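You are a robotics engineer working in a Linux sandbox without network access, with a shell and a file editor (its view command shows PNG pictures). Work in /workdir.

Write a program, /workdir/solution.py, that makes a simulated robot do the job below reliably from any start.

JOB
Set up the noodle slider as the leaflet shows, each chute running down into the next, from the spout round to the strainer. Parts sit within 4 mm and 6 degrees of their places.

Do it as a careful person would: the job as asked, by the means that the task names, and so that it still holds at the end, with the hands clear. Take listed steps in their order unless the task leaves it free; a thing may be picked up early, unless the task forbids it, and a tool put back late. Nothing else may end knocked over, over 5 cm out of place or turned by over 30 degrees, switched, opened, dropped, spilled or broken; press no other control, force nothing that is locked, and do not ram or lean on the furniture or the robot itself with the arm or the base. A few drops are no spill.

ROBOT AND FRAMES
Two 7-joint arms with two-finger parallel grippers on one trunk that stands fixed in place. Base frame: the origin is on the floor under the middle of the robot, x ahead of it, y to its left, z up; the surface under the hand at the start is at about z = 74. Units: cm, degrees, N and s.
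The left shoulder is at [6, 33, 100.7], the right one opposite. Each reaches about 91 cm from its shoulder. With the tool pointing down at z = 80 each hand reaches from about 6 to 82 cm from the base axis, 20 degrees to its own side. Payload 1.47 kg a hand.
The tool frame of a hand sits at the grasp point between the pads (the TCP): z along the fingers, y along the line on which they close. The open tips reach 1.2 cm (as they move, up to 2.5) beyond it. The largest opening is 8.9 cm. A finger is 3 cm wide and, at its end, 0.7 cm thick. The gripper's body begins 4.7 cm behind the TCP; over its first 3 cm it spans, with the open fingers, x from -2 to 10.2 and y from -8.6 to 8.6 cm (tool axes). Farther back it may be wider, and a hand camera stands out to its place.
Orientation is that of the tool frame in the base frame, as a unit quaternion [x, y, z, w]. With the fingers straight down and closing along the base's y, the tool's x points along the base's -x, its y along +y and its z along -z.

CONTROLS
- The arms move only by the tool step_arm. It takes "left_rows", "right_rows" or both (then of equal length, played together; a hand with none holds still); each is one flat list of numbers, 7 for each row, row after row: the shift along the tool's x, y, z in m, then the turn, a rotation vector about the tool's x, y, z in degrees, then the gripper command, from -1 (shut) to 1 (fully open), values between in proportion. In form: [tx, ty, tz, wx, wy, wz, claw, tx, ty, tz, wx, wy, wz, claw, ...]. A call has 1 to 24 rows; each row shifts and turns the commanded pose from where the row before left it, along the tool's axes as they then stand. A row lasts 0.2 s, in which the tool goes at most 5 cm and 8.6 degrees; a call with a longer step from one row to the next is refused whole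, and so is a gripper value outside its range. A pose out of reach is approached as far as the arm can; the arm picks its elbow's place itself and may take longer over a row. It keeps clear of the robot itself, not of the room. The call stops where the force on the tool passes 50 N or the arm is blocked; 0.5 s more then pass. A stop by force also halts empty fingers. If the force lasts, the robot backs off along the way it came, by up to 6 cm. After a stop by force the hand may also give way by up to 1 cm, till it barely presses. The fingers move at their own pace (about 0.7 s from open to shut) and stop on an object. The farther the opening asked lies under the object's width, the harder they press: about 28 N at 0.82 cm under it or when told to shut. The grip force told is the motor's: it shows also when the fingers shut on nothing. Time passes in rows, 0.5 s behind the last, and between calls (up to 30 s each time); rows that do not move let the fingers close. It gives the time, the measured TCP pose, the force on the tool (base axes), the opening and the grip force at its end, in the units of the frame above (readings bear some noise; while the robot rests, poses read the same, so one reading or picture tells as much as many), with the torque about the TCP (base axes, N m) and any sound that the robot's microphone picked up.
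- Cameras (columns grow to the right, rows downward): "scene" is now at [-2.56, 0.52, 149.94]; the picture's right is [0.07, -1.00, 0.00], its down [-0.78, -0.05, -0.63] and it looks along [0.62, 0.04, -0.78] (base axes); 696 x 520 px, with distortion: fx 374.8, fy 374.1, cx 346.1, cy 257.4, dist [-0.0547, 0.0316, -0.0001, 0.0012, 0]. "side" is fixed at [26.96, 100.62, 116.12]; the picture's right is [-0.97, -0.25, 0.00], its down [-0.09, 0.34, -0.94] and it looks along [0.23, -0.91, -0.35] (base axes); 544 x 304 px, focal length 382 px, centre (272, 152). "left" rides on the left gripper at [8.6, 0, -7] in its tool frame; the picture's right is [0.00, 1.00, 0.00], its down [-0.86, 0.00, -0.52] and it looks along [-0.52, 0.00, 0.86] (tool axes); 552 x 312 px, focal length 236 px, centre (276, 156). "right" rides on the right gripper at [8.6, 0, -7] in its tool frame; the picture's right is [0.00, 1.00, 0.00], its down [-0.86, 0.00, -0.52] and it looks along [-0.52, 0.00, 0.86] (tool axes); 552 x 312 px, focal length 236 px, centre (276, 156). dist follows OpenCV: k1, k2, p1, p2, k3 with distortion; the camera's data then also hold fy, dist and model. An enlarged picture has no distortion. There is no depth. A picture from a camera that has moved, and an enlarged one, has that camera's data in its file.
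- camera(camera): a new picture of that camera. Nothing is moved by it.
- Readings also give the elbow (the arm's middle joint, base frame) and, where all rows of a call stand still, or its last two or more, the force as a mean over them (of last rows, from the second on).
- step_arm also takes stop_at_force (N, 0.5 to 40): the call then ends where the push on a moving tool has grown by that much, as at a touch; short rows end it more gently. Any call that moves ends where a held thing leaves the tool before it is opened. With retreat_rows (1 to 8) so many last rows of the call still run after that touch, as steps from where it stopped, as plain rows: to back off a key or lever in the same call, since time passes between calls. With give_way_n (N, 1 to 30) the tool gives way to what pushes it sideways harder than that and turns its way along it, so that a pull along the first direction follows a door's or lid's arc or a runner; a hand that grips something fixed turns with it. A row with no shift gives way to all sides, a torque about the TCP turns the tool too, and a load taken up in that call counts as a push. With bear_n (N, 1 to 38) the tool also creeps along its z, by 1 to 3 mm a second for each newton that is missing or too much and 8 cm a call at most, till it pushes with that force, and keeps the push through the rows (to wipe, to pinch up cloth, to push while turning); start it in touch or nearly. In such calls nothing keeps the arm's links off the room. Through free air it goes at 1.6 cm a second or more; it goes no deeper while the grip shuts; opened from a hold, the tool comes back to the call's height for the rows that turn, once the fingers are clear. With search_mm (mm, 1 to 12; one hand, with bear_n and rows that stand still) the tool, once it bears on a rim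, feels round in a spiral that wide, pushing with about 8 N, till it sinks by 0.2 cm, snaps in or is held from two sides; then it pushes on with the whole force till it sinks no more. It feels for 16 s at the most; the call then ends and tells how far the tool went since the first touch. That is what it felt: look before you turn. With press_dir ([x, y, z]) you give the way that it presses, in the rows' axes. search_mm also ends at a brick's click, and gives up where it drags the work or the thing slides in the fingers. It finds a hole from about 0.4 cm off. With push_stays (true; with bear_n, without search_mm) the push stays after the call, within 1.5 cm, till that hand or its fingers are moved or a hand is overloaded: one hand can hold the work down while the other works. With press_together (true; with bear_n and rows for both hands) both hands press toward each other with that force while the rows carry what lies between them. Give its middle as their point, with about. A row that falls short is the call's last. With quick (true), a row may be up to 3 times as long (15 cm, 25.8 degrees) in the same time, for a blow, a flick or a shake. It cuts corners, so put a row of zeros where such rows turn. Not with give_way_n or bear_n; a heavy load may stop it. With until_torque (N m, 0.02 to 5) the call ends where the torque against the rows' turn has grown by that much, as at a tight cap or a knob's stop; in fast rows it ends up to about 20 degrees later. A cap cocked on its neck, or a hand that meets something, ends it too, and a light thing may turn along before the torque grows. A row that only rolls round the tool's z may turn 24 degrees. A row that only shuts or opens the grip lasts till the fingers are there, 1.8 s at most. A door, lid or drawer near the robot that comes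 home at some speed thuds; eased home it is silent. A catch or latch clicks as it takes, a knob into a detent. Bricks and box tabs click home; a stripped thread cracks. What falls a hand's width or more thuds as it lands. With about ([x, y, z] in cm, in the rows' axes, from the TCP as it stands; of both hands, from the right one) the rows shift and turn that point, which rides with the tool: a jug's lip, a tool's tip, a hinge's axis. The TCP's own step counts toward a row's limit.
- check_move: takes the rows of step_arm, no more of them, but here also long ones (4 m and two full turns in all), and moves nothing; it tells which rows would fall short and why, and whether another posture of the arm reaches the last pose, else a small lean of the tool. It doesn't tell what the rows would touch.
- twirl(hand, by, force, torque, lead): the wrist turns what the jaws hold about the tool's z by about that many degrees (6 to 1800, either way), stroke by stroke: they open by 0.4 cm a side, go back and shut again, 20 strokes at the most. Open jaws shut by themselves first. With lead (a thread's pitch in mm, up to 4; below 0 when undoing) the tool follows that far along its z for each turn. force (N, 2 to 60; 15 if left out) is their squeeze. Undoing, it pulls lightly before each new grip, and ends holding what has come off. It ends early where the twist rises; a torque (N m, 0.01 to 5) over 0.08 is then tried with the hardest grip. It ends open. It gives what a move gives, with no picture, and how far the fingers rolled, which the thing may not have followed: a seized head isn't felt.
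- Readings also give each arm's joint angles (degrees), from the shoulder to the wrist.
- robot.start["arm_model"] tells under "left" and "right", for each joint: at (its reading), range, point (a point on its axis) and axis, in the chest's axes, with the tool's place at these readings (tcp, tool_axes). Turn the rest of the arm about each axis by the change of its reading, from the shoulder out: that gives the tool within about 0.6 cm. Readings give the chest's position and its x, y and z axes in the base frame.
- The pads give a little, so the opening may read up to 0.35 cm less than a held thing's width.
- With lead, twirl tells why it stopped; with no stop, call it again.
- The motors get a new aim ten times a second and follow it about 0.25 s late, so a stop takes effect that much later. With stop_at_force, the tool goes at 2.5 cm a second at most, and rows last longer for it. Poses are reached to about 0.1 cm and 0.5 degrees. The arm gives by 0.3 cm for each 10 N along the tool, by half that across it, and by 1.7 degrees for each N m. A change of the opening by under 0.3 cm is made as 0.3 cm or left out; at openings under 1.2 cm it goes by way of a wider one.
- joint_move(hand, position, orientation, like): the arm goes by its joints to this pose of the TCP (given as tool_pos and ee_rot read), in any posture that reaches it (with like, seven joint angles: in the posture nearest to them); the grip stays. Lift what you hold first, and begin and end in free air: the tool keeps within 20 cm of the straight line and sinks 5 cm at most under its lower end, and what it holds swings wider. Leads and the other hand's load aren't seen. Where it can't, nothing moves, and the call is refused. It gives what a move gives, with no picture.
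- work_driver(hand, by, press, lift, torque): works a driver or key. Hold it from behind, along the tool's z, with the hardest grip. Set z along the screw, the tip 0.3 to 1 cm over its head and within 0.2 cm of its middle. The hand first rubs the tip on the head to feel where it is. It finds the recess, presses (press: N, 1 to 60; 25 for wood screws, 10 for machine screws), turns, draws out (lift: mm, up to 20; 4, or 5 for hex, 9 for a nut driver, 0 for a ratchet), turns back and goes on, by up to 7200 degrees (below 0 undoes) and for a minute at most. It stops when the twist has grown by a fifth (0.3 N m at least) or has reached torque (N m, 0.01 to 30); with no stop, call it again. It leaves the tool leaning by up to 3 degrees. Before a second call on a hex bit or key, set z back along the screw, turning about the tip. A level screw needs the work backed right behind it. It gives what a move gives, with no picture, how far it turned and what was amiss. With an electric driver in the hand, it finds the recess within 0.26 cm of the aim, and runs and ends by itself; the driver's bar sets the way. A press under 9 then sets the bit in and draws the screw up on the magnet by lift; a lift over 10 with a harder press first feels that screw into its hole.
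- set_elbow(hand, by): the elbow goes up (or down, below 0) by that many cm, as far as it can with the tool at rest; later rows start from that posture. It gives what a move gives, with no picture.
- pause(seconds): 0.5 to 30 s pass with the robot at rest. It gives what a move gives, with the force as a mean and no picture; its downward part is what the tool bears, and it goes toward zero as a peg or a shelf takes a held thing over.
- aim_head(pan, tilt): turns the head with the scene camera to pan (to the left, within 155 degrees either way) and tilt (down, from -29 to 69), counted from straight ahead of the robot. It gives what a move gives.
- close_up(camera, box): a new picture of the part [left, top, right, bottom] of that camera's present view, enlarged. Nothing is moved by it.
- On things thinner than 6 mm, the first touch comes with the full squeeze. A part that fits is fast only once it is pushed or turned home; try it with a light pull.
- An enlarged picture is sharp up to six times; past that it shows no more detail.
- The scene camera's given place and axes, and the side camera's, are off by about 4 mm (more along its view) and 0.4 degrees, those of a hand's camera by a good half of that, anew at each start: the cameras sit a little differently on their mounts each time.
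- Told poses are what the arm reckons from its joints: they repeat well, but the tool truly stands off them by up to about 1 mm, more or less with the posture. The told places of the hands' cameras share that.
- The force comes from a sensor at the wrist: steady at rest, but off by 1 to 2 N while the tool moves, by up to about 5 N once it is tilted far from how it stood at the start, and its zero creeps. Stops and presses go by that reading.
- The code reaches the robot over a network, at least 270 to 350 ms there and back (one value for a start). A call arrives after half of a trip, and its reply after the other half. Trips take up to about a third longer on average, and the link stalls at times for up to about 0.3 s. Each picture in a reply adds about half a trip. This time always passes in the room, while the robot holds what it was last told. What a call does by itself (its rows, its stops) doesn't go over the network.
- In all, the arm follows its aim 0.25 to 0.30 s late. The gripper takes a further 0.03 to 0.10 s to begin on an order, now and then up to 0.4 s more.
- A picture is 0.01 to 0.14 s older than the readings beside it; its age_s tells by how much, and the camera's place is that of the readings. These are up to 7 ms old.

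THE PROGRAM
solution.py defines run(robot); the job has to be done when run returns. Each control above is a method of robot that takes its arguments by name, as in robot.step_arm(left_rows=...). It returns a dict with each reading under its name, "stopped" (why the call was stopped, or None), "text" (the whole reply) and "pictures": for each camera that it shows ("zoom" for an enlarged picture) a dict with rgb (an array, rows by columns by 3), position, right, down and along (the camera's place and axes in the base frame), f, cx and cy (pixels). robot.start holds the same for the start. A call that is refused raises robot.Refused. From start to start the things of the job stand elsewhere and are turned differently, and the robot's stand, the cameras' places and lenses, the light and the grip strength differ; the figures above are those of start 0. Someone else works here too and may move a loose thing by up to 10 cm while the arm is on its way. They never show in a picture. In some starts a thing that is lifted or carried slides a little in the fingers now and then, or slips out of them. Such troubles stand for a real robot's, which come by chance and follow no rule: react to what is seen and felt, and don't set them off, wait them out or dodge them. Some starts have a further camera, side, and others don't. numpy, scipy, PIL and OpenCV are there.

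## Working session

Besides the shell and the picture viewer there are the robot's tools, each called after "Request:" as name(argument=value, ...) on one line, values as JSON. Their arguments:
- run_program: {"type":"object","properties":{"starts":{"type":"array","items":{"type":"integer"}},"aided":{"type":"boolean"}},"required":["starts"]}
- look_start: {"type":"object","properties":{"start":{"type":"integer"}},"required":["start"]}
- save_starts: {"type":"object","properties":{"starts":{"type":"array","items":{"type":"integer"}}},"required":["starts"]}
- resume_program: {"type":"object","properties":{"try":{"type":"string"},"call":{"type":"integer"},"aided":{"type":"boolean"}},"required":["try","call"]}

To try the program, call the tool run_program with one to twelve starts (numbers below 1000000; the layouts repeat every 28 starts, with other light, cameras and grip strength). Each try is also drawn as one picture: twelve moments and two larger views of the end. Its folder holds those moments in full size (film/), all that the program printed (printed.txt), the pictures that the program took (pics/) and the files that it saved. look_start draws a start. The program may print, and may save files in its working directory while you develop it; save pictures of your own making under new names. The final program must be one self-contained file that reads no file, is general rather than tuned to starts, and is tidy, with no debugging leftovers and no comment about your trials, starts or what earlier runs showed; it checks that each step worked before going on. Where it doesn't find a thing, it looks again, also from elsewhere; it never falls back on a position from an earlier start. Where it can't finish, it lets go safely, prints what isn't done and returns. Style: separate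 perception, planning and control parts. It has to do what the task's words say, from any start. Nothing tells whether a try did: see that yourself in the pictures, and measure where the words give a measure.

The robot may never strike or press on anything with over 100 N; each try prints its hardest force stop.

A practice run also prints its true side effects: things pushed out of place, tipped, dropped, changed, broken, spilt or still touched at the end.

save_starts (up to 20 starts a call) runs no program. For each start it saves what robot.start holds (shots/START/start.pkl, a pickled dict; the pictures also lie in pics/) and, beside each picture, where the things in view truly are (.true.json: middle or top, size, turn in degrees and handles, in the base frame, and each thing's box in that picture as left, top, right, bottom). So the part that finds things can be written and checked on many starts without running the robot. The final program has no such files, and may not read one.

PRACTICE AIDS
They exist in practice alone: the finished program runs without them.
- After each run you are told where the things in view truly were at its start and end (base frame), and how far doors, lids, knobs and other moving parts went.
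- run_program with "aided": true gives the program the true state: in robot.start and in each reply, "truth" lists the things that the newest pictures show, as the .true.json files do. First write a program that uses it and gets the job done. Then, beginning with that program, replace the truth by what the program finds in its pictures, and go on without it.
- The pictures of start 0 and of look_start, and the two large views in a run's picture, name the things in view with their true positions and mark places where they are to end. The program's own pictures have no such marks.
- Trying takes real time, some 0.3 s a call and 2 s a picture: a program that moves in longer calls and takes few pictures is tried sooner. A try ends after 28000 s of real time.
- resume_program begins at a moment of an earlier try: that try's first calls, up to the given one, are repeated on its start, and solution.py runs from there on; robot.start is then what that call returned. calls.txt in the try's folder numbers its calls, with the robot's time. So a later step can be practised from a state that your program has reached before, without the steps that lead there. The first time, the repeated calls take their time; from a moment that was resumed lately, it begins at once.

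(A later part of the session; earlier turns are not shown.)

```bash
cd /workdir && cat src/35* src/38*
```

```text
def shown_colours(view, shape, pose, others):
    """The share of the shape that the view shows, and the share of that which has the shape's colours."""
    corners = view.project(apply(pose, shape.corners))
    grid = np.linspace(corners.min(0), corners.max(0), 28)
    pixels = np.stack(np.meshgrid(grid[:, 0], grid[:, 1]), -1).reshape(-1, 2)
    depths, colours = cast_rays(view.rays(pixels), [(shape, invert(view.pose) @ pose)])
    total = np.sum(colours != NOTHING)
    keep = (colours != NOTHING) & view.shows(pixels)
    pixels, depths = pixels[keep], depths[keep]
    pixels = pixels[cast_rays(view.rays(pixels), view.hiders(shape, others))[0] > depths]
    if len(pixels) < 5:
        return 0.0, 0.0
    columns, rows = np.round(pixels).astype(int).T
    likeness = view.likeness(view.rgb[rows, columns])
    own = set(shape.colours) | ({WHITE, GREY, DARK} if {WHITE, GREY} & set(shape.colours) else set())
    return len(pixels) / total, np.mean(likeness[list(own)].sum(0) / (likeness.sum(0) + 1e-3))


def coverage(views, shape, pose, others):
    """The same over several views."""
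    shown, coloured = np.transpose([shown_colours(view, shape, pose, others) for view in views])
    return shown.max(), np.average(coloured, weights=shown + 1e-9)


def best_fit(views, shape, guesses, spread, others):
    """The best of the fits that start at the guesses; spread counts along and about the shape's own axes."""
    return max((fit_pose(views, shape, guess, spread, others, guess @ shift(*shape.centre)) for guess in guesses),
               key=lambda fit: fit.support)


def credit(views, shape, fit, others):
    """How sure it is, from 0 to 1, that the fitted shape is there. White takes on the colours round it."""
    shown, coloured = coverage(views, shape, fit.pose, others)
    enough = 0.45 if shape.colours[0] == WHITE else 0.7
    return min(fit.quality, 2 * fit.firmness) * min(coloured / enough, 1) if shown > 0.2 else 0.0


def fit_anyhow(views, kind, others, table, region):
    """The best fit of a part that may lie in any attitude, or None if nothing looks like it."""
    shape, guesses = kind.shape, []
    matches = match_silhouettes(views, shape, others, table, region)
    rolls = [turn(Y, 180)] + ([turn(axis, angle) for axis in (X, Y) for angle in (90, -90)] if kind is PUMP else [])
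    for score, match in matches:
        if score > max(0.15, 0.8 * matches[0][0]) and len(guesses) < 8:
            for pose in [match] + [shape.turned(match, roll) for roll in rolls * (kind not in RODS)]:
                if all(distance_between(pose, guess) > 1.5 or angle_between(kind.nearest(pose, guess), guess) > 25 for guess in guesses):
                    guesses.append(pose)
    if not guesses:
        return None
    rough = best_fit(views, shape, guesses, (0.5, 0.5, 0.5, 7, 7, 7), others)
    return best_fit(views, shape, kind.alike(rough.pose), (0.3, 0.3, 0.3, 4, 4, 8), others)


def likely_places(views, kind, level, region, others):
    """Guesses, best first and apart from each other, for a thing that stands on the level."""
    attitudes = [turn(Z, yaw) for yaw in kind.headings]
    matches = [match for view in views for match in match_outline(view, kind, attitudes, level, region, others)]
    centres = []
    for _, pose in sorted(matches, key=lambda match: -match[0]):
        centre = apply(pose, kind.shape.centre)
        if len(centres) < 4 and all(np.linalg.norm(centre - other) > 0.4 * kind.shape.radius for other in centres):
            centres.append(centre)
            yield pose


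def solve_mount(cameras, fits, pose, pose_spread, mount_spread):
    """The camera's error on its mount, and the base's pose, that best explain fits from several camera poses."""
    centre = BASE.shape.centre
    arm_error = np.diag(np.repeat((0.04, 0.06), 3) ** 2)
    whiteners = [np.linalg.cholesky(np.linalg.inv(4 * fit.covariance + arm_error)).T for fit in fits]

    def unpack(unknowns):
        return (nudged(np.eye(4), unknowns[:6] * np.repeat(mount_spread, 3)),
                nudged(pose, unknowns[6:] * pose_spread, centre))

    def misses(unknowns):
        error, base = unpack(unknowns)
        found = [camera @ error @ invert(camera) @ fit.pose for camera, fit in zip(cameras, fits)]
        return np.concatenate([unknowns] + [w @ np.r_[apply(f, centre) - apply(base, centre), rotation_vector(f @ invert(base))]
                                            for w, f in zip(whiteners, found)])

    return unpack(least_squares(misses, np.zeros(12), loss="soft_l1", f_scale=2.0).x)


CAMERA_PITCH = 31.16
CAMERA_MOUNT = shift(8.6, 0, -7) @ turn(Y, -CAMERA_PITCH) @ turn(Z, 90)


class Eyes:
    """Takes pictures, and keeps what is known of each camera's mount and colours."""

    def __init__(self, link, arms):
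        self.link, self.arms = link, arms
        self.lenses, self.errors, self.tones, self.casts = {}, {}, {}, {}
        for camera in ("scene", "left", "right"):
            picture = link.robot.start["pictures"].get(camera) or link.call("camera", camera=camera)["pictures"][camera]
            self.errors[camera], self.tones[camera] = np.eye(4), table_tone(picture["rgb"], TABLE_TONE)
            self.lenses[camera] = View(picture, camera_pose(picture), self.tones[camera])

    def balance(self, camera, views, base):
        """Fixes the camera's colour cast by the base's plate, which has no sheen as the table has."""
        plate = apply(base, BASE.shape.cloud[np.isclose(BASE.shape.cloud[:, 2], PLATE_TOP)])
        colours = []
        for view in views:
            pixels = view.project(plate)
            columns, rows = np.round(pixels[view.shows(pixels)]).astype(int).T
            colours.append(view.rgb[rows, columns])
        self.casts[camera] = np.median(tone_of(np.vstack(colours)), axis=0)[:2] - PLATE_CAST

    def view(self, camera, box=None):
        whole = box is None
        box = [0, 0, *self.lenses[camera].size] if whole else box
        picture = self.link.call("close_up", camera=camera, box=[int(value) for value in box])["pictures"]["zoom"]
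        tone = table_tone(picture["rgb"], self.tones[camera])
        tone[:2] = self.casts.get(camera, tone[:2])
        if whole:
            self.tones[camera], self.lenses[camera].pose = tone, camera_pose(picture)
        view = View(picture, camera_pose(picture) @ self.errors[camera], tone)
        view.screens = [body for arm in self.arms.values() for body in arm.bodies]
        return view

    def view_of(self, camera, point, radius):
        """An enlarged view of the ball round the point."""
        lens = self.lenses[camera]
        if camera in self.arms:
            lens.pose = self.arms[camera].pose @ CAMERA_MOUNT
        local = apply(invert(lens.pose @ self.errors[camera]), point)
        zoom = np.clip(lens.size[1] / 2 * local[2] / (radius * lens.focal), 1, 5)
        size = np.round(lens.size / zoom)
        corner = np.clip(np.round(lens.pixels(local) - size / 2), 0, lens.size - size)
        return self.view(camera, [*corner, *(corner + size)])

    def views_of(self, camera, kind, pose):
        return [self.view_of(camera, apply(pose, point), radius) for point, radius in kind.marks]

    def tool_in(self, camera, view):
        """The tool's pose as a hand's view tells it, which is finer than the readings."""
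        return view.pose @ invert(CAMERA_MOUNT @ self.errors[camera])


TABLE = 74.0


def upright(pose):
    return make_pose(pose[:3, 3]) @ turn(Z, heading(pose[:, 0]))


class Scene:
    """What is known of the things on the table, and how views bring it up to date."""

    def __init__(self, steps):
        self.steps, self.table = steps, TABLE
        self.base, self.holder = Thing("base", BASE), Thing("pillar holder", HOLDER)
        self.fixtures = [self.base, Thing("carton", CARTON), Thing("leaflet", LEAFLET), self.holder]
        self.parts = [Thing("chute" if step.kind is CHUTE else step.name, step.kind)
                      for step in sorted(steps, key=lambda step: (step.kind is not CHUTE, -step.kind.shape.radius))]

    def placed(self, *but):
        """The things that stand somewhere; a lost one counts as being where it was last seen."""
        return [t for t in self.fixtures + self.parts if t.pose is not None and not t.held and t not in but]

    def bodies(self, *but):
        return [thing.body for thing in self.placed(*but) if not thing.lost]

    def loose(self, kind):
        return [part for part in self.parts if part.kind is kind and part.step is None and not part.lost]

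    def part_of(self, step):
        return next((part for part in self.parts if part.step is step and not part.lost), None)

    def undone(self):
        return [step for step in self.steps if self.part_of(step) is None]

    def carrier_of(self, step):
        return self.part_of(step.carrier) if step.carrier else self.base

    def place_of(self, step):
        """Where the part has to go: onto its carrier as that stands, turned as the leaflet shows if the play allows."""
        meant, seat = self.base.pose @ step.place, self.carrier_of(step).pose @ step.seat
        twist = wrap(heading(seat[:, 0]) - heading(meant[:, 0]))
        return shift(*seat[:3, 3]) @ turn(Z, twist - np.clip(twist, -1.5, 1.5)) @ make_pose(rotation=meant[:3, :3])

    def on_table(self, points, margin=0):
        x, y, _ = np.transpose(points)
        if self.base.pose is None:
            return (25 < x) & (x < 80) & (abs(y) < 40)
        return (abs(x - self.base.centre[0] - 10.5) < 36.5 - margin) & (abs(y - self.base.centre[1]) < 75 - margin)

    def update(self, views):
        """Checks the known things in a wide view and the closer ones after it, and searches for the lost."""
        for things in (self.fixtures, self.parts):
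            suited = {thing: views[:1] if thing.kind.shape.radius > 17 else views[1:] for thing in things}
            for thing in things:
                if not (thing.lost or thing.held):
                    self.review(thing, suited[thing])
            for thing in things:
                if thing.lost and not thing.astray:
                    self.find(thing, suited[thing])

    def rebase(self, pose):
        """Takes the base's pose as the hands' cameras found it; all else is to be found anew from there."""
        error, self.table = pose @ invert(self.base.pose), pose[2, 3]
        for thing in self.placed():
            thing.pose, thing.lost = error @ thing.pose, thing is not self.base

    def review(self, thing, views):
        shape, others = thing.kind.shape, self.bodies(thing)
        shown, coloured = coverage(views, shape, thing.pose, others)
        if shown < 0.4 or thing.step and coloured > 0.6:
            return
        fit = fit_pose(views, shape, thing.pose, (0.5, 0.5, 0.1, 0.1, 0.1, 2), others)
        if credit(views, shape, fit, others) < thing.kind.credible:
            thing.lost = True
        elif thing.step is None and distance_between(fit.pose, thing.pose) > 0.35:
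            self.relocate(thing, fit.pose)

    def relocate(self, thing, pose):
        if thing is self.base and thing.pose is not None:
            for part in self.parts:
                if part.step:
                    part.pose = pose @ invert(thing.pose) @ part.pose
        thing.pose, thing.step, thing.lost = upright(pose) if tilt_of(pose) < 3 else pose, None, False

    def find_seated(self, thing, views):
        """Looks for the thing in the free seats of its kind; tells whether it sits right in one."""
        shape, others = thing.kind.shape, self.bodies()
        for step in self.undone():
            if step.kind is thing.kind and self.base.pose is not None and self.carrier_of(step):
                fit = best_fit(views, shape, [self.place_of(step) @ sag for sag in step.sags], (0.3, 0.3, 0.2, 1, 1, 1), others)
                if credit(views, shape, fit, others) > 0.6 and self.sits_right(step, fit.pose):
                    thing.pose, thing.step, thing.lost, thing.astray = fit.pose, step, False, False
                    return True
        return False

    def find(self, thing, views):
        """Searches for the thing upright: in its seat, where it was, in the holder, and then all over the table."""
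        if self.find_seated(thing, views):
            return
        kind, others = thing.kind, self.bodies()
        hints = [] if thing.pose is None or thing.step else [thing.pose]
        if kind in RODS and not self.holder.lost:
            hints += [self.holder.pose @ hole @ shift(z=-PEG_LENGTH) for hole in HOLDER_HOLES]
        best, slack = (kind.credible, None), 0.5 + kind.shape.radius / 25
        for guess in itertools.chain(hints, likely_places(views, kind, self.table, self.on_table, others)):
            if not self.taken(guess):
                fit = best_fit(views, kind.shape, [guess] if kind in RODS else kind.alike(guess), (slack, slack, 0.1, 0.1, 0.1, 7), others)
                sure = credit(views, kind.shape, fit, others)
                if sure > best[0] and not self.taken(fit.pose):
                    best = sure, fit.pose
                if best[0] > 0.85:
                    break
        if best[1] is not None:
            self.relocate(thing, best[1])

    def traces_of(self, part, views):
        """Points at which single views have something like the part, the likeliest first."""
        matches = [match_silhouettes([view], part.kind.shape, self.bodies(), self.table, self.on_table)[0] for view in views]
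        return [apply(pose, part.kind.shape.centre) for score, pose in sorted(matches, key=lambda match: -match[0]) if score > 0.3]

    def locate(self, part, views):
        """Searches views from several sides for the part in any attitude."""
        if self.find_seated(part, views):
            return
        shape, others = part.kind.shape, self.bodies()
        fit = fit_anyhow(views, part.kind, others, self.table, self.on_table)
        if fit is None or credit(views, shape, fit, others) < 0.5 or self.taken(fit.pose):
            return
        pose = fit.pose
        if part.kind in RODS:
            # Its ends are alike: the foot is the lower one, or else the one nearer to where the foot last was.
            last = pose if part.pose is None else part.pose
            pose = min((pose, shape.turned(pose, turn(Y, 180))), key=lambda end: distance_between(end, last) - 12 * end[2, 2])
        self.relocate(part, pose)

    def taken(self, pose):
        return any(distance_between(pose, part.pose) < 1.5 for part in self.parts if not (part.lost or part.held))

    def sits_right(self, step, pose):
        """Whether a part in this pose is down in its seat and stands as it should."""
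        def near(place):
            offset = apply(pose, step.kind.shape.centre) - apply(place, step.kind.shape.centre)
            twist = 0 if step.kind.turns > 4 else abs(wrap(heading(pose[:, 0]) - heading(place[:, 0])))
            return offset[2] < 0.35 and np.linalg.norm(offset[:2]) < 0.55 and tilt_of(invert(place) @ pose) < 3.2 and twist < 5

        return any(near(step.kind.nearest(self.place_of(step) @ sag, pose)) for sag in step.sags)

    def measure(self, thing, views, guesses, spread):
        """Fits the thing to close views; tells whether it is about where it was thought to be."""
        others = self.bodies(thing)
        fit = best_fit(views, thing.kind.shape, guesses, spread, others)
        thing.lost = credit(views, thing.kind.shape, fit, others) < 0.28
        if not thing.lost:
            thing.pose = thing.kind.nearest(fit.pose, thing.pose)
        return not thing.lost

    def measure_seat(self, step, views, seat):
        """Fits the carrier to close views of the seat; tells whether it is about where it was."""
        carrier = self.carrier_of(step)
        spread = (0.2, 0.2, 0.15, 0.1, 0.1, 0.3 if carrier is self.base else 2)
        fit = fit_pose(views, carrier.kind.shape, carrier.pose, spread, self.bodies(carrier), axes=shift(*seat))
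        if min(fit.quality, 2 * fit.firmness) > 0.33:
            carrier.pose = fit.pose
        return carrier.pose is fit.pose

    def measure_hold(self, kind, views, tool, hold):
        """A held part's pose in the tool frame, which may have slid from the given one; None if it doesn't show."""
        others, best = self.bodies(), None
        for slack, slid in ((1, 0), (3, 0), (6, 0), (3, 0.6), (3, 1.2), (3, 1.8), (3, 2.4)):
            spread = slack * np.array([0.15, 0.08, 0.15, 1, 2, 1.5])
            fit = fit_pose(views, kind.shape, shift(z=-slid) @ tool @ hold, spread, others, axes=tool @ shift(z=1.5))
            if best is None or fit.support > 1.1 * best.support:
                best = fit
        return invert(tool) @ best.pose if credit(views, kind.shape, best, others) > 0.28 else None
```

```bash
cd /workdir && cat src/40* src/50*
```

```text
# ------------------------------------------------------------------ planning

SHOULDERS = {"left": np.array([6.0, 33.0, 100.7]), "right": np.array([6.0, -33.0, 100.7])}
UPPER_ARM, FOREARM = np.array([5.25, 29.3]), np.array([-7.75, 34.25])     # across and along each link
WRIST_OFFSET, TOOL_LENGTH = 7.6, 24.68
HOVER = 7.0
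FAR = 3.0


@dataclass
class Postures:
    joints: np.ndarray
    links: np.ndarray         # the elbow, the wrist and the back of the hand
    strain: np.ndarray        # 0 where the arm is at ease, over 1 where it can't hold the pose


def postures(side, tools):
    """The arm's postures, elbow up, for an array of tool poses."""
    tools = np.reshape(tools, (-1, 4, 4))
    along = tools[:, :3, 2]
    back = tools[:, :3, 3] - TOOL_LENGTH * along - SHOULDERS[side]
    (upper, fore), (kink1, kink2) = np.hypot(*np.transpose([UPPER_ARM, FOREARM])), np.arctan2(*np.transpose([UPPER_ARM, FOREARM]))
    forearm = unit(back * (1, 1, 0))
    for _ in range(10):
        wrist = back + WRIST_OFFSET * unit(np.sum(forearm * along, 1, keepdims=True) * along - forearm)
        span, outward = np.linalg.norm(wrist, axis=1), unit(wrist * (1, 1, 0))
        bend = np.arccos(np.clip((span ** 2 - upper ** 2 - fore ** 2) / (2 * upper * fore), -1, 1))
        lift = np.arccos(wrist[:, 2] / span) - np.arctan2(fore * np.sin(bend), upper + fore * np.cos(bend))
        pitch = (lift + bend - kink2)[:, None]
        forearm = np.sin(pitch) * outward + np.cos(pitch) * Z
    sideways = np.cross(Z, outward)
    hand = np.stack([np.cross(sideways, forearm), sideways, forearm], 1) @ (tools[:, :3, :3] * (-1, -1, 1))
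    mirror = -1 if side == "left" else 1
    joints = np.degrees(np.column_stack([
        mirror * np.arctan2(wrist[:, 1], wrist[:, 0]), lift - kink1, 0 * lift, bend + kink1 - kink2,
        mirror * np.arctan2(hand[:, 1, 2], hand[:, 0, 2]), np.arccos(np.clip(hand[:, 2, 2], -1, 1)),
        mirror * np.arctan2(hand[:, 2, 1], -hand[:, 2, 0])]))
    elbow = upper * (np.sin(lift)[:, None] * outward + np.cos(lift)[:, None] * Z)
    strain = np.max([0 * span, (span - (upper + fore - 6)) / 4.5, (joints[:, 3] - 155) / 18, (35 - joints[:, 5]) / 23,
                     (np.abs(joints[:, 4]) - 45) / 35, (np.abs(joints[:, 6]) - 105) / 45], axis=0)
    return Postures(joints, np.stack([elbow, wrist, back], 1) + SHOULDERS[side], strain)


def poses_between(side, start, goal, shares):
    """Tool poses on the straight way; the hand rolls the way round that the wrist allows."""
    yaws, swings = [], []
    for pose in (start, goal):
        axis = np.cross(-Z, pose[:3, 2])
        swings.append(unit(axis) * (180 - tilt_of(pose)))
        azimuth = heading(pose[:3, 3] - SHOULDERS[side])
        yaws.append(azimuth + wrap(heading((turn(-swings[-1]) @ pose)[:, 0]) - azimuth))
    shares = np.asarray(shares, float)[:, None]
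    swing = Rotation.from_rotvec(swings[0] + shares * (swings[1] - swings[0]), degrees=True)
    roll = Rotation.from_rotvec((180 + yaws[0] + shares * (yaws[1] - yaws[0])) * Z, degrees=True)
    poses = np.tile(np.eye(4), (len(shares), 1, 1))
    poses[:, :3, :3] = (swing * roll).as_matrix() @ DOWN[:3, :3]
    poses[:, :3, 3] = start[:3, 3] + shares * (goal[:3, 3] - start[:3, 3])
    return poses


def sweep_between(side, start, goal):
    """How far the tool goes and turns on the straight way."""
    poses = poses_between(side, start, goal, np.linspace(0, 1, 5))
    return distance_between(start, goal), 4 * max(map(angle_between, poses, poses[1:]))


class Load:
    """The hand at some opening, with the shape that it may hold and that shape's pose in the tool frame."""

    def __init__(self, opening, shape=None, pose=None):
        self.boxes = np.concatenate([finger_boxes(opening), HAND_BOXES])
        self.opening, self.shape, self.pose = opening, shape, pose


class Obstacles:
    def __init__(self, things, table):
        self.points = np.vstack([np.empty((0, 3))] + [apply(t.pose, t.kind.shape.cloud) for t in things]).astype(np.float32)
        self.table = table

    def box_gap(self, frame, boxes):
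        local = (self.points - frame[:3, 3].astype(np.float32)) @ frame[:3, :3].astype(np.float32)
        for axis in (2, 1, 0):
            local = local[(local[:, axis] > boxes[:, 0, axis].min() - FAR) & (local[:, axis] < boxes[:, 1, axis].max() + FAR)]
        outside = np.maximum(np.maximum(boxes[:, 0] - local[:, None], local[:, None] - boxes[:, 1]), 0)
        lowest = frame[2, 3] + (boxes * frame[2, :3]).min(1).sum(1).min()
        return min(lowest - self.table, np.sqrt((outside ** 2).sum(2).min(initial=FAR ** 2)))

    def link_gap(self, start, end, radius):
        lowest = min(start[2], end[2]) - radius
        points = self.points[self.points[:, 2] > lowest - FAR] - start
        share = np.clip(points @ (end - start) / np.sum((end - start) ** 2), 0, 1)
        nearest = np.linalg.norm(points - share[:, None] * (end - start), axis=1).min(initial=FAR + radius)
        return min(lowest - self.table, nearest - radius)

    def gap(self, tool, links, load):
        """The clearance of arm, hand and load, up to FAR."""
        elbow, wrist, back = links
        gaps = [self.box_gap(tool, load.boxes), self.link_gap(elbow, wrist, 7.0), self.link_gap(wrist, back, 5.5),
                self.link_gap(back, apply(tool, (0, 0, -19)), 5.0)]
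        if load.shape is not None:
            gaps.append(self.box_gap(tool @ load.pose, load.shape.boxes))
        return min(gaps)

    def least_gap(self, side, tools, load):
        return min(self.gap(tool, links, load) for tool, links in zip(tools, postures(side, tools).links))


def plan_route(side, start, goal, load, obstacles):
    """The shortest of the clear ways that rise, pass at most one via point and come down; None if none is."""
    ends = [(pose, obstacles.least_gap(side, [pose], load)) for pose in (start, goal)]
    most_strain = max(1.0, postures(side, [start, goal]).strain.max() + 0.05)
    rises = (0, 3, 6, 10, 15, 21, 28)
    nodes = [shift(z=rise) @ pose for pose in (start, goal) for rise in rises]
    middle = poses_between(side, start, goal, [0.5])[0]
    for x, y, z in itertools.product((32, 42, 52, 62), (-20, -10, 0, 10, 20), (14, 22, 30, 38, 46)):
        nodes.append(make_pose((x, middle[1, 3] + y, obstacles.table + z), middle[:3, :3]))

    @cache
    def clear(a, b):
        length, angle = sweep_between(side, nodes[a], nodes[b])
        tools = poses_between(side, nodes[a], nodes[b], np.linspace(0, 1, int(length / 1.5 + angle / 6) + 2))
        posture = postures(side, tools)
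        if posture.strain.max() > most_strain:
            return False
        for k in sorted(range(len(tools)), key=lambda k: (k % 4, -k)):
            needed = min(2.2, *(gap - 0.15 + 0.12 * max(distance_between(tools[k], end) - 2, 0) for end, gap in ends))
            if obstacles.gap(tools[k], posture.links[k], load) < needed:
                return False
        return True

    count, places = len(rises), np.array(nodes)[:, :3, 3]
    lengths = np.linalg.norm(places[:, None] - places, axis=2)
    vias = [[]] + [[k] for k in range(2 * count, len(nodes)) if postures(side, nodes[k]).strain[0] < 1]
    routes = [list(dict.fromkeys([0, up, *via, count + down, count]))
              for up in range(count) for down in range(count) for via in vias]
    for route in sorted(routes, key=lambda r: lengths[r[:-1], r[1:]].sum() + 3 * len(r) + 12 * (max(r) >= 2 * count)):
        legs = list(zip(route, route[1:]))
        if all(clear(*leg) for leg in [legs[0], legs[-1]] + legs[1:-1]):
            return [nodes[k] for k in route[1:]]
    return None


@dataclass
class Transfer:
    side: str
    thing: Thing
    grasp: Grasp
    opening: float            # of the fingers on the way in
    goal: np.ndarray
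    cost: float


def straight_in(tool):
    """Tool poses on the way from the hover to a grasp."""
    return [tool @ shift(z=-back) for back in (0, 1.5, 3, 5, HOVER)]


def plan_transfers(thing, goals, obstacles, sides=tuple(SHOULDERS)):
    """Ways to take the thing and set it down at one of the goals, best first."""
    grasps, rise = thing.kind.grasps, shift(z=thing.kind.entry + 2.5)
    holds, costs = np.array([g.pose for g in grasps]), np.array([g.cost for g in grasps])

    def strains(side, pose):
        tools = pose @ holds
        return np.max([postures(side, t).strain for t in (tools, tools @ shift(z=-HOVER), rise @ tools)], axis=0)

    options = []
    for side in sides:
        taking = strains(side, thing.pose)
        for number, goal in enumerate(goals):
            setting = strains(side, goal)
            swing = abs(wrap(heading(goal[:, 0]) - heading(thing.pose[:, 0]))) / 400
            options += [(costs[k] + 2 * taking[k] ** 2 + 2 * setting[k] ** 2 + swing, side, k, number)
                        for k in np.nonzero(np.maximum(taking, setting) < 1)[0]]

    rooms = {}

    def room(side, tool, width, opening):
        key = side, tuple(np.round(tool, 2).ravel()), opening
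        if key not in rooms:
            rooms[key] = obstacles.least_gap(side, [tool], Load(width))
            if rooms[key] > 0.05:
                rooms[key] = min(rooms[key], obstacles.least_gap(side, straight_in(tool) + [rise @ tool], Load(opening)))
        return rooms[key]

    found = []
    for cost, side, k, number in sorted(options):
        if len(found) > 60 or len(found) > 3 and cost > sorted(t.cost for t in found)[3]:
            break
        grasp = grasps[k]
        setting = room(side, goals[number] @ grasp.pose, grasp.width, grasp.width + 0.3)
        if setting <= 0.05:
            continue
        taking, spare = 0, 0
        for trial in (2.4, 1.6, 1.0):
            if taking < trial / 2:
                gap = min(room(side, thing.pose @ grasp.pose, grasp.width, grasp.width + trial), 0.75 * trial)
                taking, spare = (gap, trial) if gap > taking + 0.1 else (taking, spare)
        if taking > 0.25:
            cost += sum(2.5 * max(1 - gap / 1.8, 0) for gap in (taking, setting))
            found.append(Transfer(side, thing, grasp, grasp.width + spare, goals[number], cost))
    return sorted(found, key=lambda transfer: transfer.cost)


def can_carry(transfer, obstacles):
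    thing, grasp = transfer.thing, transfer.grasp
    ends = [shift(z=thing.kind.entry + 2.5) @ pose @ grasp.pose for pose in (thing.pose, transfer.goal)]
    return plan_route(transfer.side, *ends, Load(grasp.width, thing.kind.shape, invert(grasp.pose)), obstacles) is not None


def free_spots(scene, thing, near):
    """Points on the table with room for the thing in any heading, the nearest first."""
    points = Obstacles(scene.placed(thing), scene.table).points[:, :2]
    reach = np.linalg.norm((thing.kind.shape.corners - thing.kind.shape.centre)[:, :2], axis=1).max()
    spots = [np.array([x, y, scene.table]) for x in range(28, 70, 4) for y in range(-48, 49, 4)]
    spots = [spot for spot in spots if scene.on_table(spot, reach + 2) and
             np.linalg.norm(points - spot[:2], axis=1).min() > reach + 2.5]
    return sorted(spots, key=lambda spot: np.linalg.norm(spot - near))


def plan_stopovers(scene, thing, goals):
    """Places on the table where the thing can be set down and taken anew for one of the goals, best first."""
    obstacles, found, spots = Obstacles(scene.placed(thing), scene.table), [], []
    for spot in free_spots(scene, thing, thing.centre):
        if len(found) < 4 and len(spots) < 10 and all(np.linalg.norm(spot - other) > 9 for other in spots):
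            spots.append(spot)
            for yaw in range(0, 360, 45):
                pose = shift(*spot) @ turn(Z, yaw) @ shift(*thing.kind.shape.centre * (-1, -1, 0))
                first = plan_transfers(thing, [pose], obstacles)
                second = first and plan_transfers(replace(thing, pose=pose), goals, obstacles)
                if second:
                    found.append((first[0].cost + second[0].cost, pose))
    return [pose for _, pose in sorted(found, key=lambda item: item[0])]


def goals_of(scene, step):
    return [scene.base.pose @ step.place @ symmetry for symmetry in step.kind.symmetries()]


def rank_parts(scene, step):
    """The loose parts that suit the step; first the one that leaves the best choice for the like steps to come."""
    parts = scene.loose(step.kind)
    if len(parts) < 2:
        return parts
    steps, costs = [s for s in scene.undone() if s.kind is step.kind], {}
    for (k, later), part in itertools.product(enumerate(steps), parts):
        mounted = [Thing(s.name, s.kind, scene.base.pose @ s.place) for s in steps[:k]]
        obstacles = Obstacles(scene.placed(*(parts if k else [part])) + mounted, scene.table)
        costs[part, k] = min([t.cost for t in plan_transfers(part, goals_of(scene, later), obstacles)], default=20 if k else 50)
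    orders = sorted(itertools.permutations(parts), key=lambda order: sum(costs[part, k] for k, part in enumerate(order)))
    return list(dict.fromkeys(order[0] for order in orders))


def plan_viewpoints(side, point, distance, count, obstacles):
    """Tool poses, as different as can be, from which the empty hand's camera looks at the point."""
    azimuth = heading(point - SHOULDERS[side])
    tools = []
    for pitch, roll in itertools.product((10, -5, 25, 40), (0, 45, -45, 95, -95)):
        camera = shift(*point) @ turn(Z, azimuth + 180 + roll) @ turn(Y, CAMERA_PITCH - pitch) @ DOWN
        camera[:3, :3] = (camera @ CAMERA_MOUNT)[:3, :3]
        tool = camera @ shift(z=-distance) @ invert(CAMERA_MOUNT)
        if postures(side, tool).strain[0] < 0.7 and obstacles.least_gap(side, [tool], Load(8.8)) > 2.5:
            tools.append(tool)
    chosen = tools[:1]
    while len(chosen) < min(count, len(tools)):
        chosen.append(max(tools, key=lambda tool: min(
            angle_between(tool, other) + 3 * distance_between(tool @ CAMERA_MOUNT, other @ CAMERA_MOUNT) for other in chosen)))
    return sorted(chosen, key=lambda tool: postures(side, tool).joints[0, 6])


def plan_glances(side, tool, load, landmarks, obstacles, bodies):
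    """Two tool poses beside the given one from which the camera sees the landmarks past the load."""
    options = []
    for x, y, z in itertools.product((-6, -3, 0, 3, 6), (-7, -4.5, 0, 4.5, 7), (0, 4, 8)):
        pose = shift(z=z) @ turn(Z, heading(tool[:, 1]) - 90) @ shift(x, y)
        pose = shift(*pose[:3, 3]) @ tool
        to_camera = invert(pose @ CAMERA_MOUNT)
        seen = apply(to_camera, landmarks)
        rays = seen / seen[:, 2:]
        screens = [(load.shape, pose @ load.pose), (finger_shape(load.opening), pose), *bodies]
        depths = cast_rays(rays, [(shape, to_camera @ place) for shape, place in screens])[0]
        share = np.mean((depths > seen[:, 2] - 0.3) & (np.abs(rays[:, :2]) < (1.05, 0.58)).all(1) & (seen[:, 2] > 0))
        options.append((share - 0.012 * np.linalg.norm(seen.mean(0)), pose))
    usable = (option for option in sorted(options, key=lambda option: -option[0])
              if postures(side, option[1]).strain[0] < 1 and obstacles.least_gap(side, [option[1]], load) > 1.7)
    chosen = []
    for _, pose in usable:
        if all(np.linalg.norm((pose - other)[:2, 3]) > 7 for other in chosen):
            chosen.append(pose)
        if len(chosen) == 2:
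            break
    return chosen


# ------------------------------------------------------------------- control

FULL_OPENING = 8.88


class Trouble(Exception):
    """A step did not go as planned."""


class Link:
    """The robot's controls and its newest readings."""

    def __init__(self, robot):
        self.robot, self.readings = robot, dict(robot.start)

    def call(self, control, **arguments):
        try:
            reply = getattr(self.robot, control)(**arguments)
        except self.robot.Refused as refusal:
            raise Trouble(f"{control} was refused: {refusal}") from refusal
        self.readings.update(reply)
        return reply

    def tool_pose(self, side):
        return make_pose(self.readings[f"{side}_tool_pos"], Rotation.from_quat(self.readings[f"{side}_ee_rot"]).as_matrix())


class Arm:
    def __init__(self, link, side):
        self.link, self.side = link, side
        self.opening = FULL_OPENING       # as last asked for
        self.transfer = None              # under way
        self.hold = None                  # the held thing's pose in the tool frame

    @property
    def thing(self):
        return self.transfer and self.transfer.thing

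    @property
    def pose(self):
        return self.link.tool_pose(self.side)

    @property
    def width(self):
        return self.link.readings[f"{self.side}_grip_width"]

    @property
    def force(self):
        return np.array(self.link.readings[f"{self.side}_contact_force"], float)

    @property
    def load(self):
        if self.thing is None:
            return Load(max(self.opening, self.width))
        return Load(self.transfer.grasp.width, self.thing.kind.shape, self.hold)

    @property
    def bodies(self):
        held = [] if self.thing is None else [(self.thing.kind.shape, self.pose @ self.hold)]
        return [(finger_shape(round(self.width, 1)), self.pose), *held]

    def grip(self, transfer):
        self.set_opening(0)
        if abs(self.width - transfer.grasp.width) > 0.5:
            raise Trouble(f"the fingers didn't shut on the {transfer.thing.name}")
        self.transfer, self.hold = transfer, invert(self.pose) @ transfer.thing.pose
        self.thing.held = True

    def part_with(self):
        """Notes that the thing is no longer held, and gives it."""
        thing, self.transfer = self.thing, None
        thing.pose, thing.held = self.pose @ self.hold, False
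        return thing

    def play(self, poses, **options):
        """Leads the tool through the poses, one to a row; tells why it stopped, or None."""
        claw = 2 * self.opening / FULL_OPENING - 1
        for chunk in np.array_split(np.array(poses), -(-len(poses) // 24)):
            steps = [invert(a) @ b for a, b in zip([self.pose, *chunk], chunk)]
            rows = [float(value) for step in steps for value in (*step[:3, 3] / 100, *rotation_vector(step), claw)]
            stopped = self.link.call("step_arm", **{f"{self.side}_rows": rows}, **options)["stopped"]
            if self.thing is not None and self.width < self.transfer.grasp.width - 0.7:
                thing = self.part_with()
                thing.lost = True
                raise Trouble(f"the {thing.name} slipped out of the fingers")
            if stopped:
                return stopped
            if distance_between(self.pose, chunk[-1]) > 1.2 or angle_between(self.pose, chunk[-1]) > 3:
                return "it fell short"
        return None

    def move(self, *waypoints, pace=3.6):
        """Goes through free air, easing in and out of each waypoint; pace is the longest row."""
        poses = []
        for start, goal in zip((self.pose, *waypoints), waypoints):
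            length, angle = sweep_between(self.side, start, goal)
            count = int(np.pi / 2 * max(length / pace, angle / 6.0)) + 1
            poses += list(poses_between(self.side, start, goal, (1 - np.cos(np.linspace(0, np.pi, count + 1)[1:])) / 2))
        stopped = self.play(poses)
        if stopped:
            raise Trouble(f"the {self.side} arm stopped: {stopped}")

    def slide(self, offset, pace, **options):
        """Shifts the tool without turning it, then rests so that the force reads true."""
        count = int(np.linalg.norm(offset) / pace) + 1
        shares = [*np.linspace(0, 1, count + 1)[1:], 1, 1]
        return self.play([shift(*share * np.asarray(offset)) @ self.pose for share in shares], **options)

    def lower_onto(self, point, target):
        """Lowers a point of the tool frame onto the target. The arm rounds steps under a millimetre,
        so each correction goes together with a step up or down."""
        for rise in (0.3, 0) * 3:
            self.slide(target + rise * Z - apply(self.pose, point), pace=0.4)
            if rise == 0 and np.linalg.norm((target - apply(self.pose, point))[:2]) < 0.035:
                return

    def poke(self, target, entry):
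        """Lowers the held part's foot onto the target in short steps, minding the force. It pushes the
        part home if it goes in, and else comes back up; tells which."""
        foot = self.hold[:3, 3]
        self.lower_onto(foot, target + (entry + 0.45) * Z)
        unloaded, sunk = self.force[2], 0
        while sunk < entry + 1.4:
            step = 0.25 if sunk else 0.45
            self.slide(-step * Z, pace=0.15)
            sunk += step
            height, push = apply(self.pose, foot)[2] - target[2], self.force[2] - unloaded
            if push > (3 if height > 0.62 * entry else 10):
                break
        home = height < min(0.35, 0.7 * entry)
        self.slide((max(0.04 * push, 0.12) if home else sunk + 0.3) * Z, pace=0.4)
        return home

    def feel(self, goal, force, pace):
        """Goes straight towards the goal; tells whether a touch ended the move."""
        count = int(max(distance_between(self.pose, goal) / pace, angle_between(self.pose, goal) / 2)) + 1
        poses = poses_between(self.side, self.pose, goal, np.linspace(0, 1, count + 1)[1:])
        return self.play(poses, stop_at_force=force) is not None

    def set_opening(self, opening):
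        self.opening = min(opening, FULL_OPENING)
        self.play([self.pose] * 2)

    def raise_elbow(self):
        """Brings the elbow back up to where the planner counts on it, if it has drifted off."""
        elbow = self.link.readings[f"{self.side}_elbow"]
        highest = postures(self.side, self.pose).links[0, 0]
        if np.linalg.norm(highest - elbow) > 10:
            self.link.call("set_elbow", hand=self.side, by=float(max(highest[2] - elbow[2], 0) + 1))

    def jump(self, goal):
        """Goes by the joints, into the posture that the planner counts on."""
        self.link.call("joint_move", hand=self.side, position=goal[:3, 3].tolist(),
                       orientation=Rotation.from_matrix(goal[:3, :3]).as_quat().tolist(),
                       like=postures(self.side, goal).joints[0].tolist())
```

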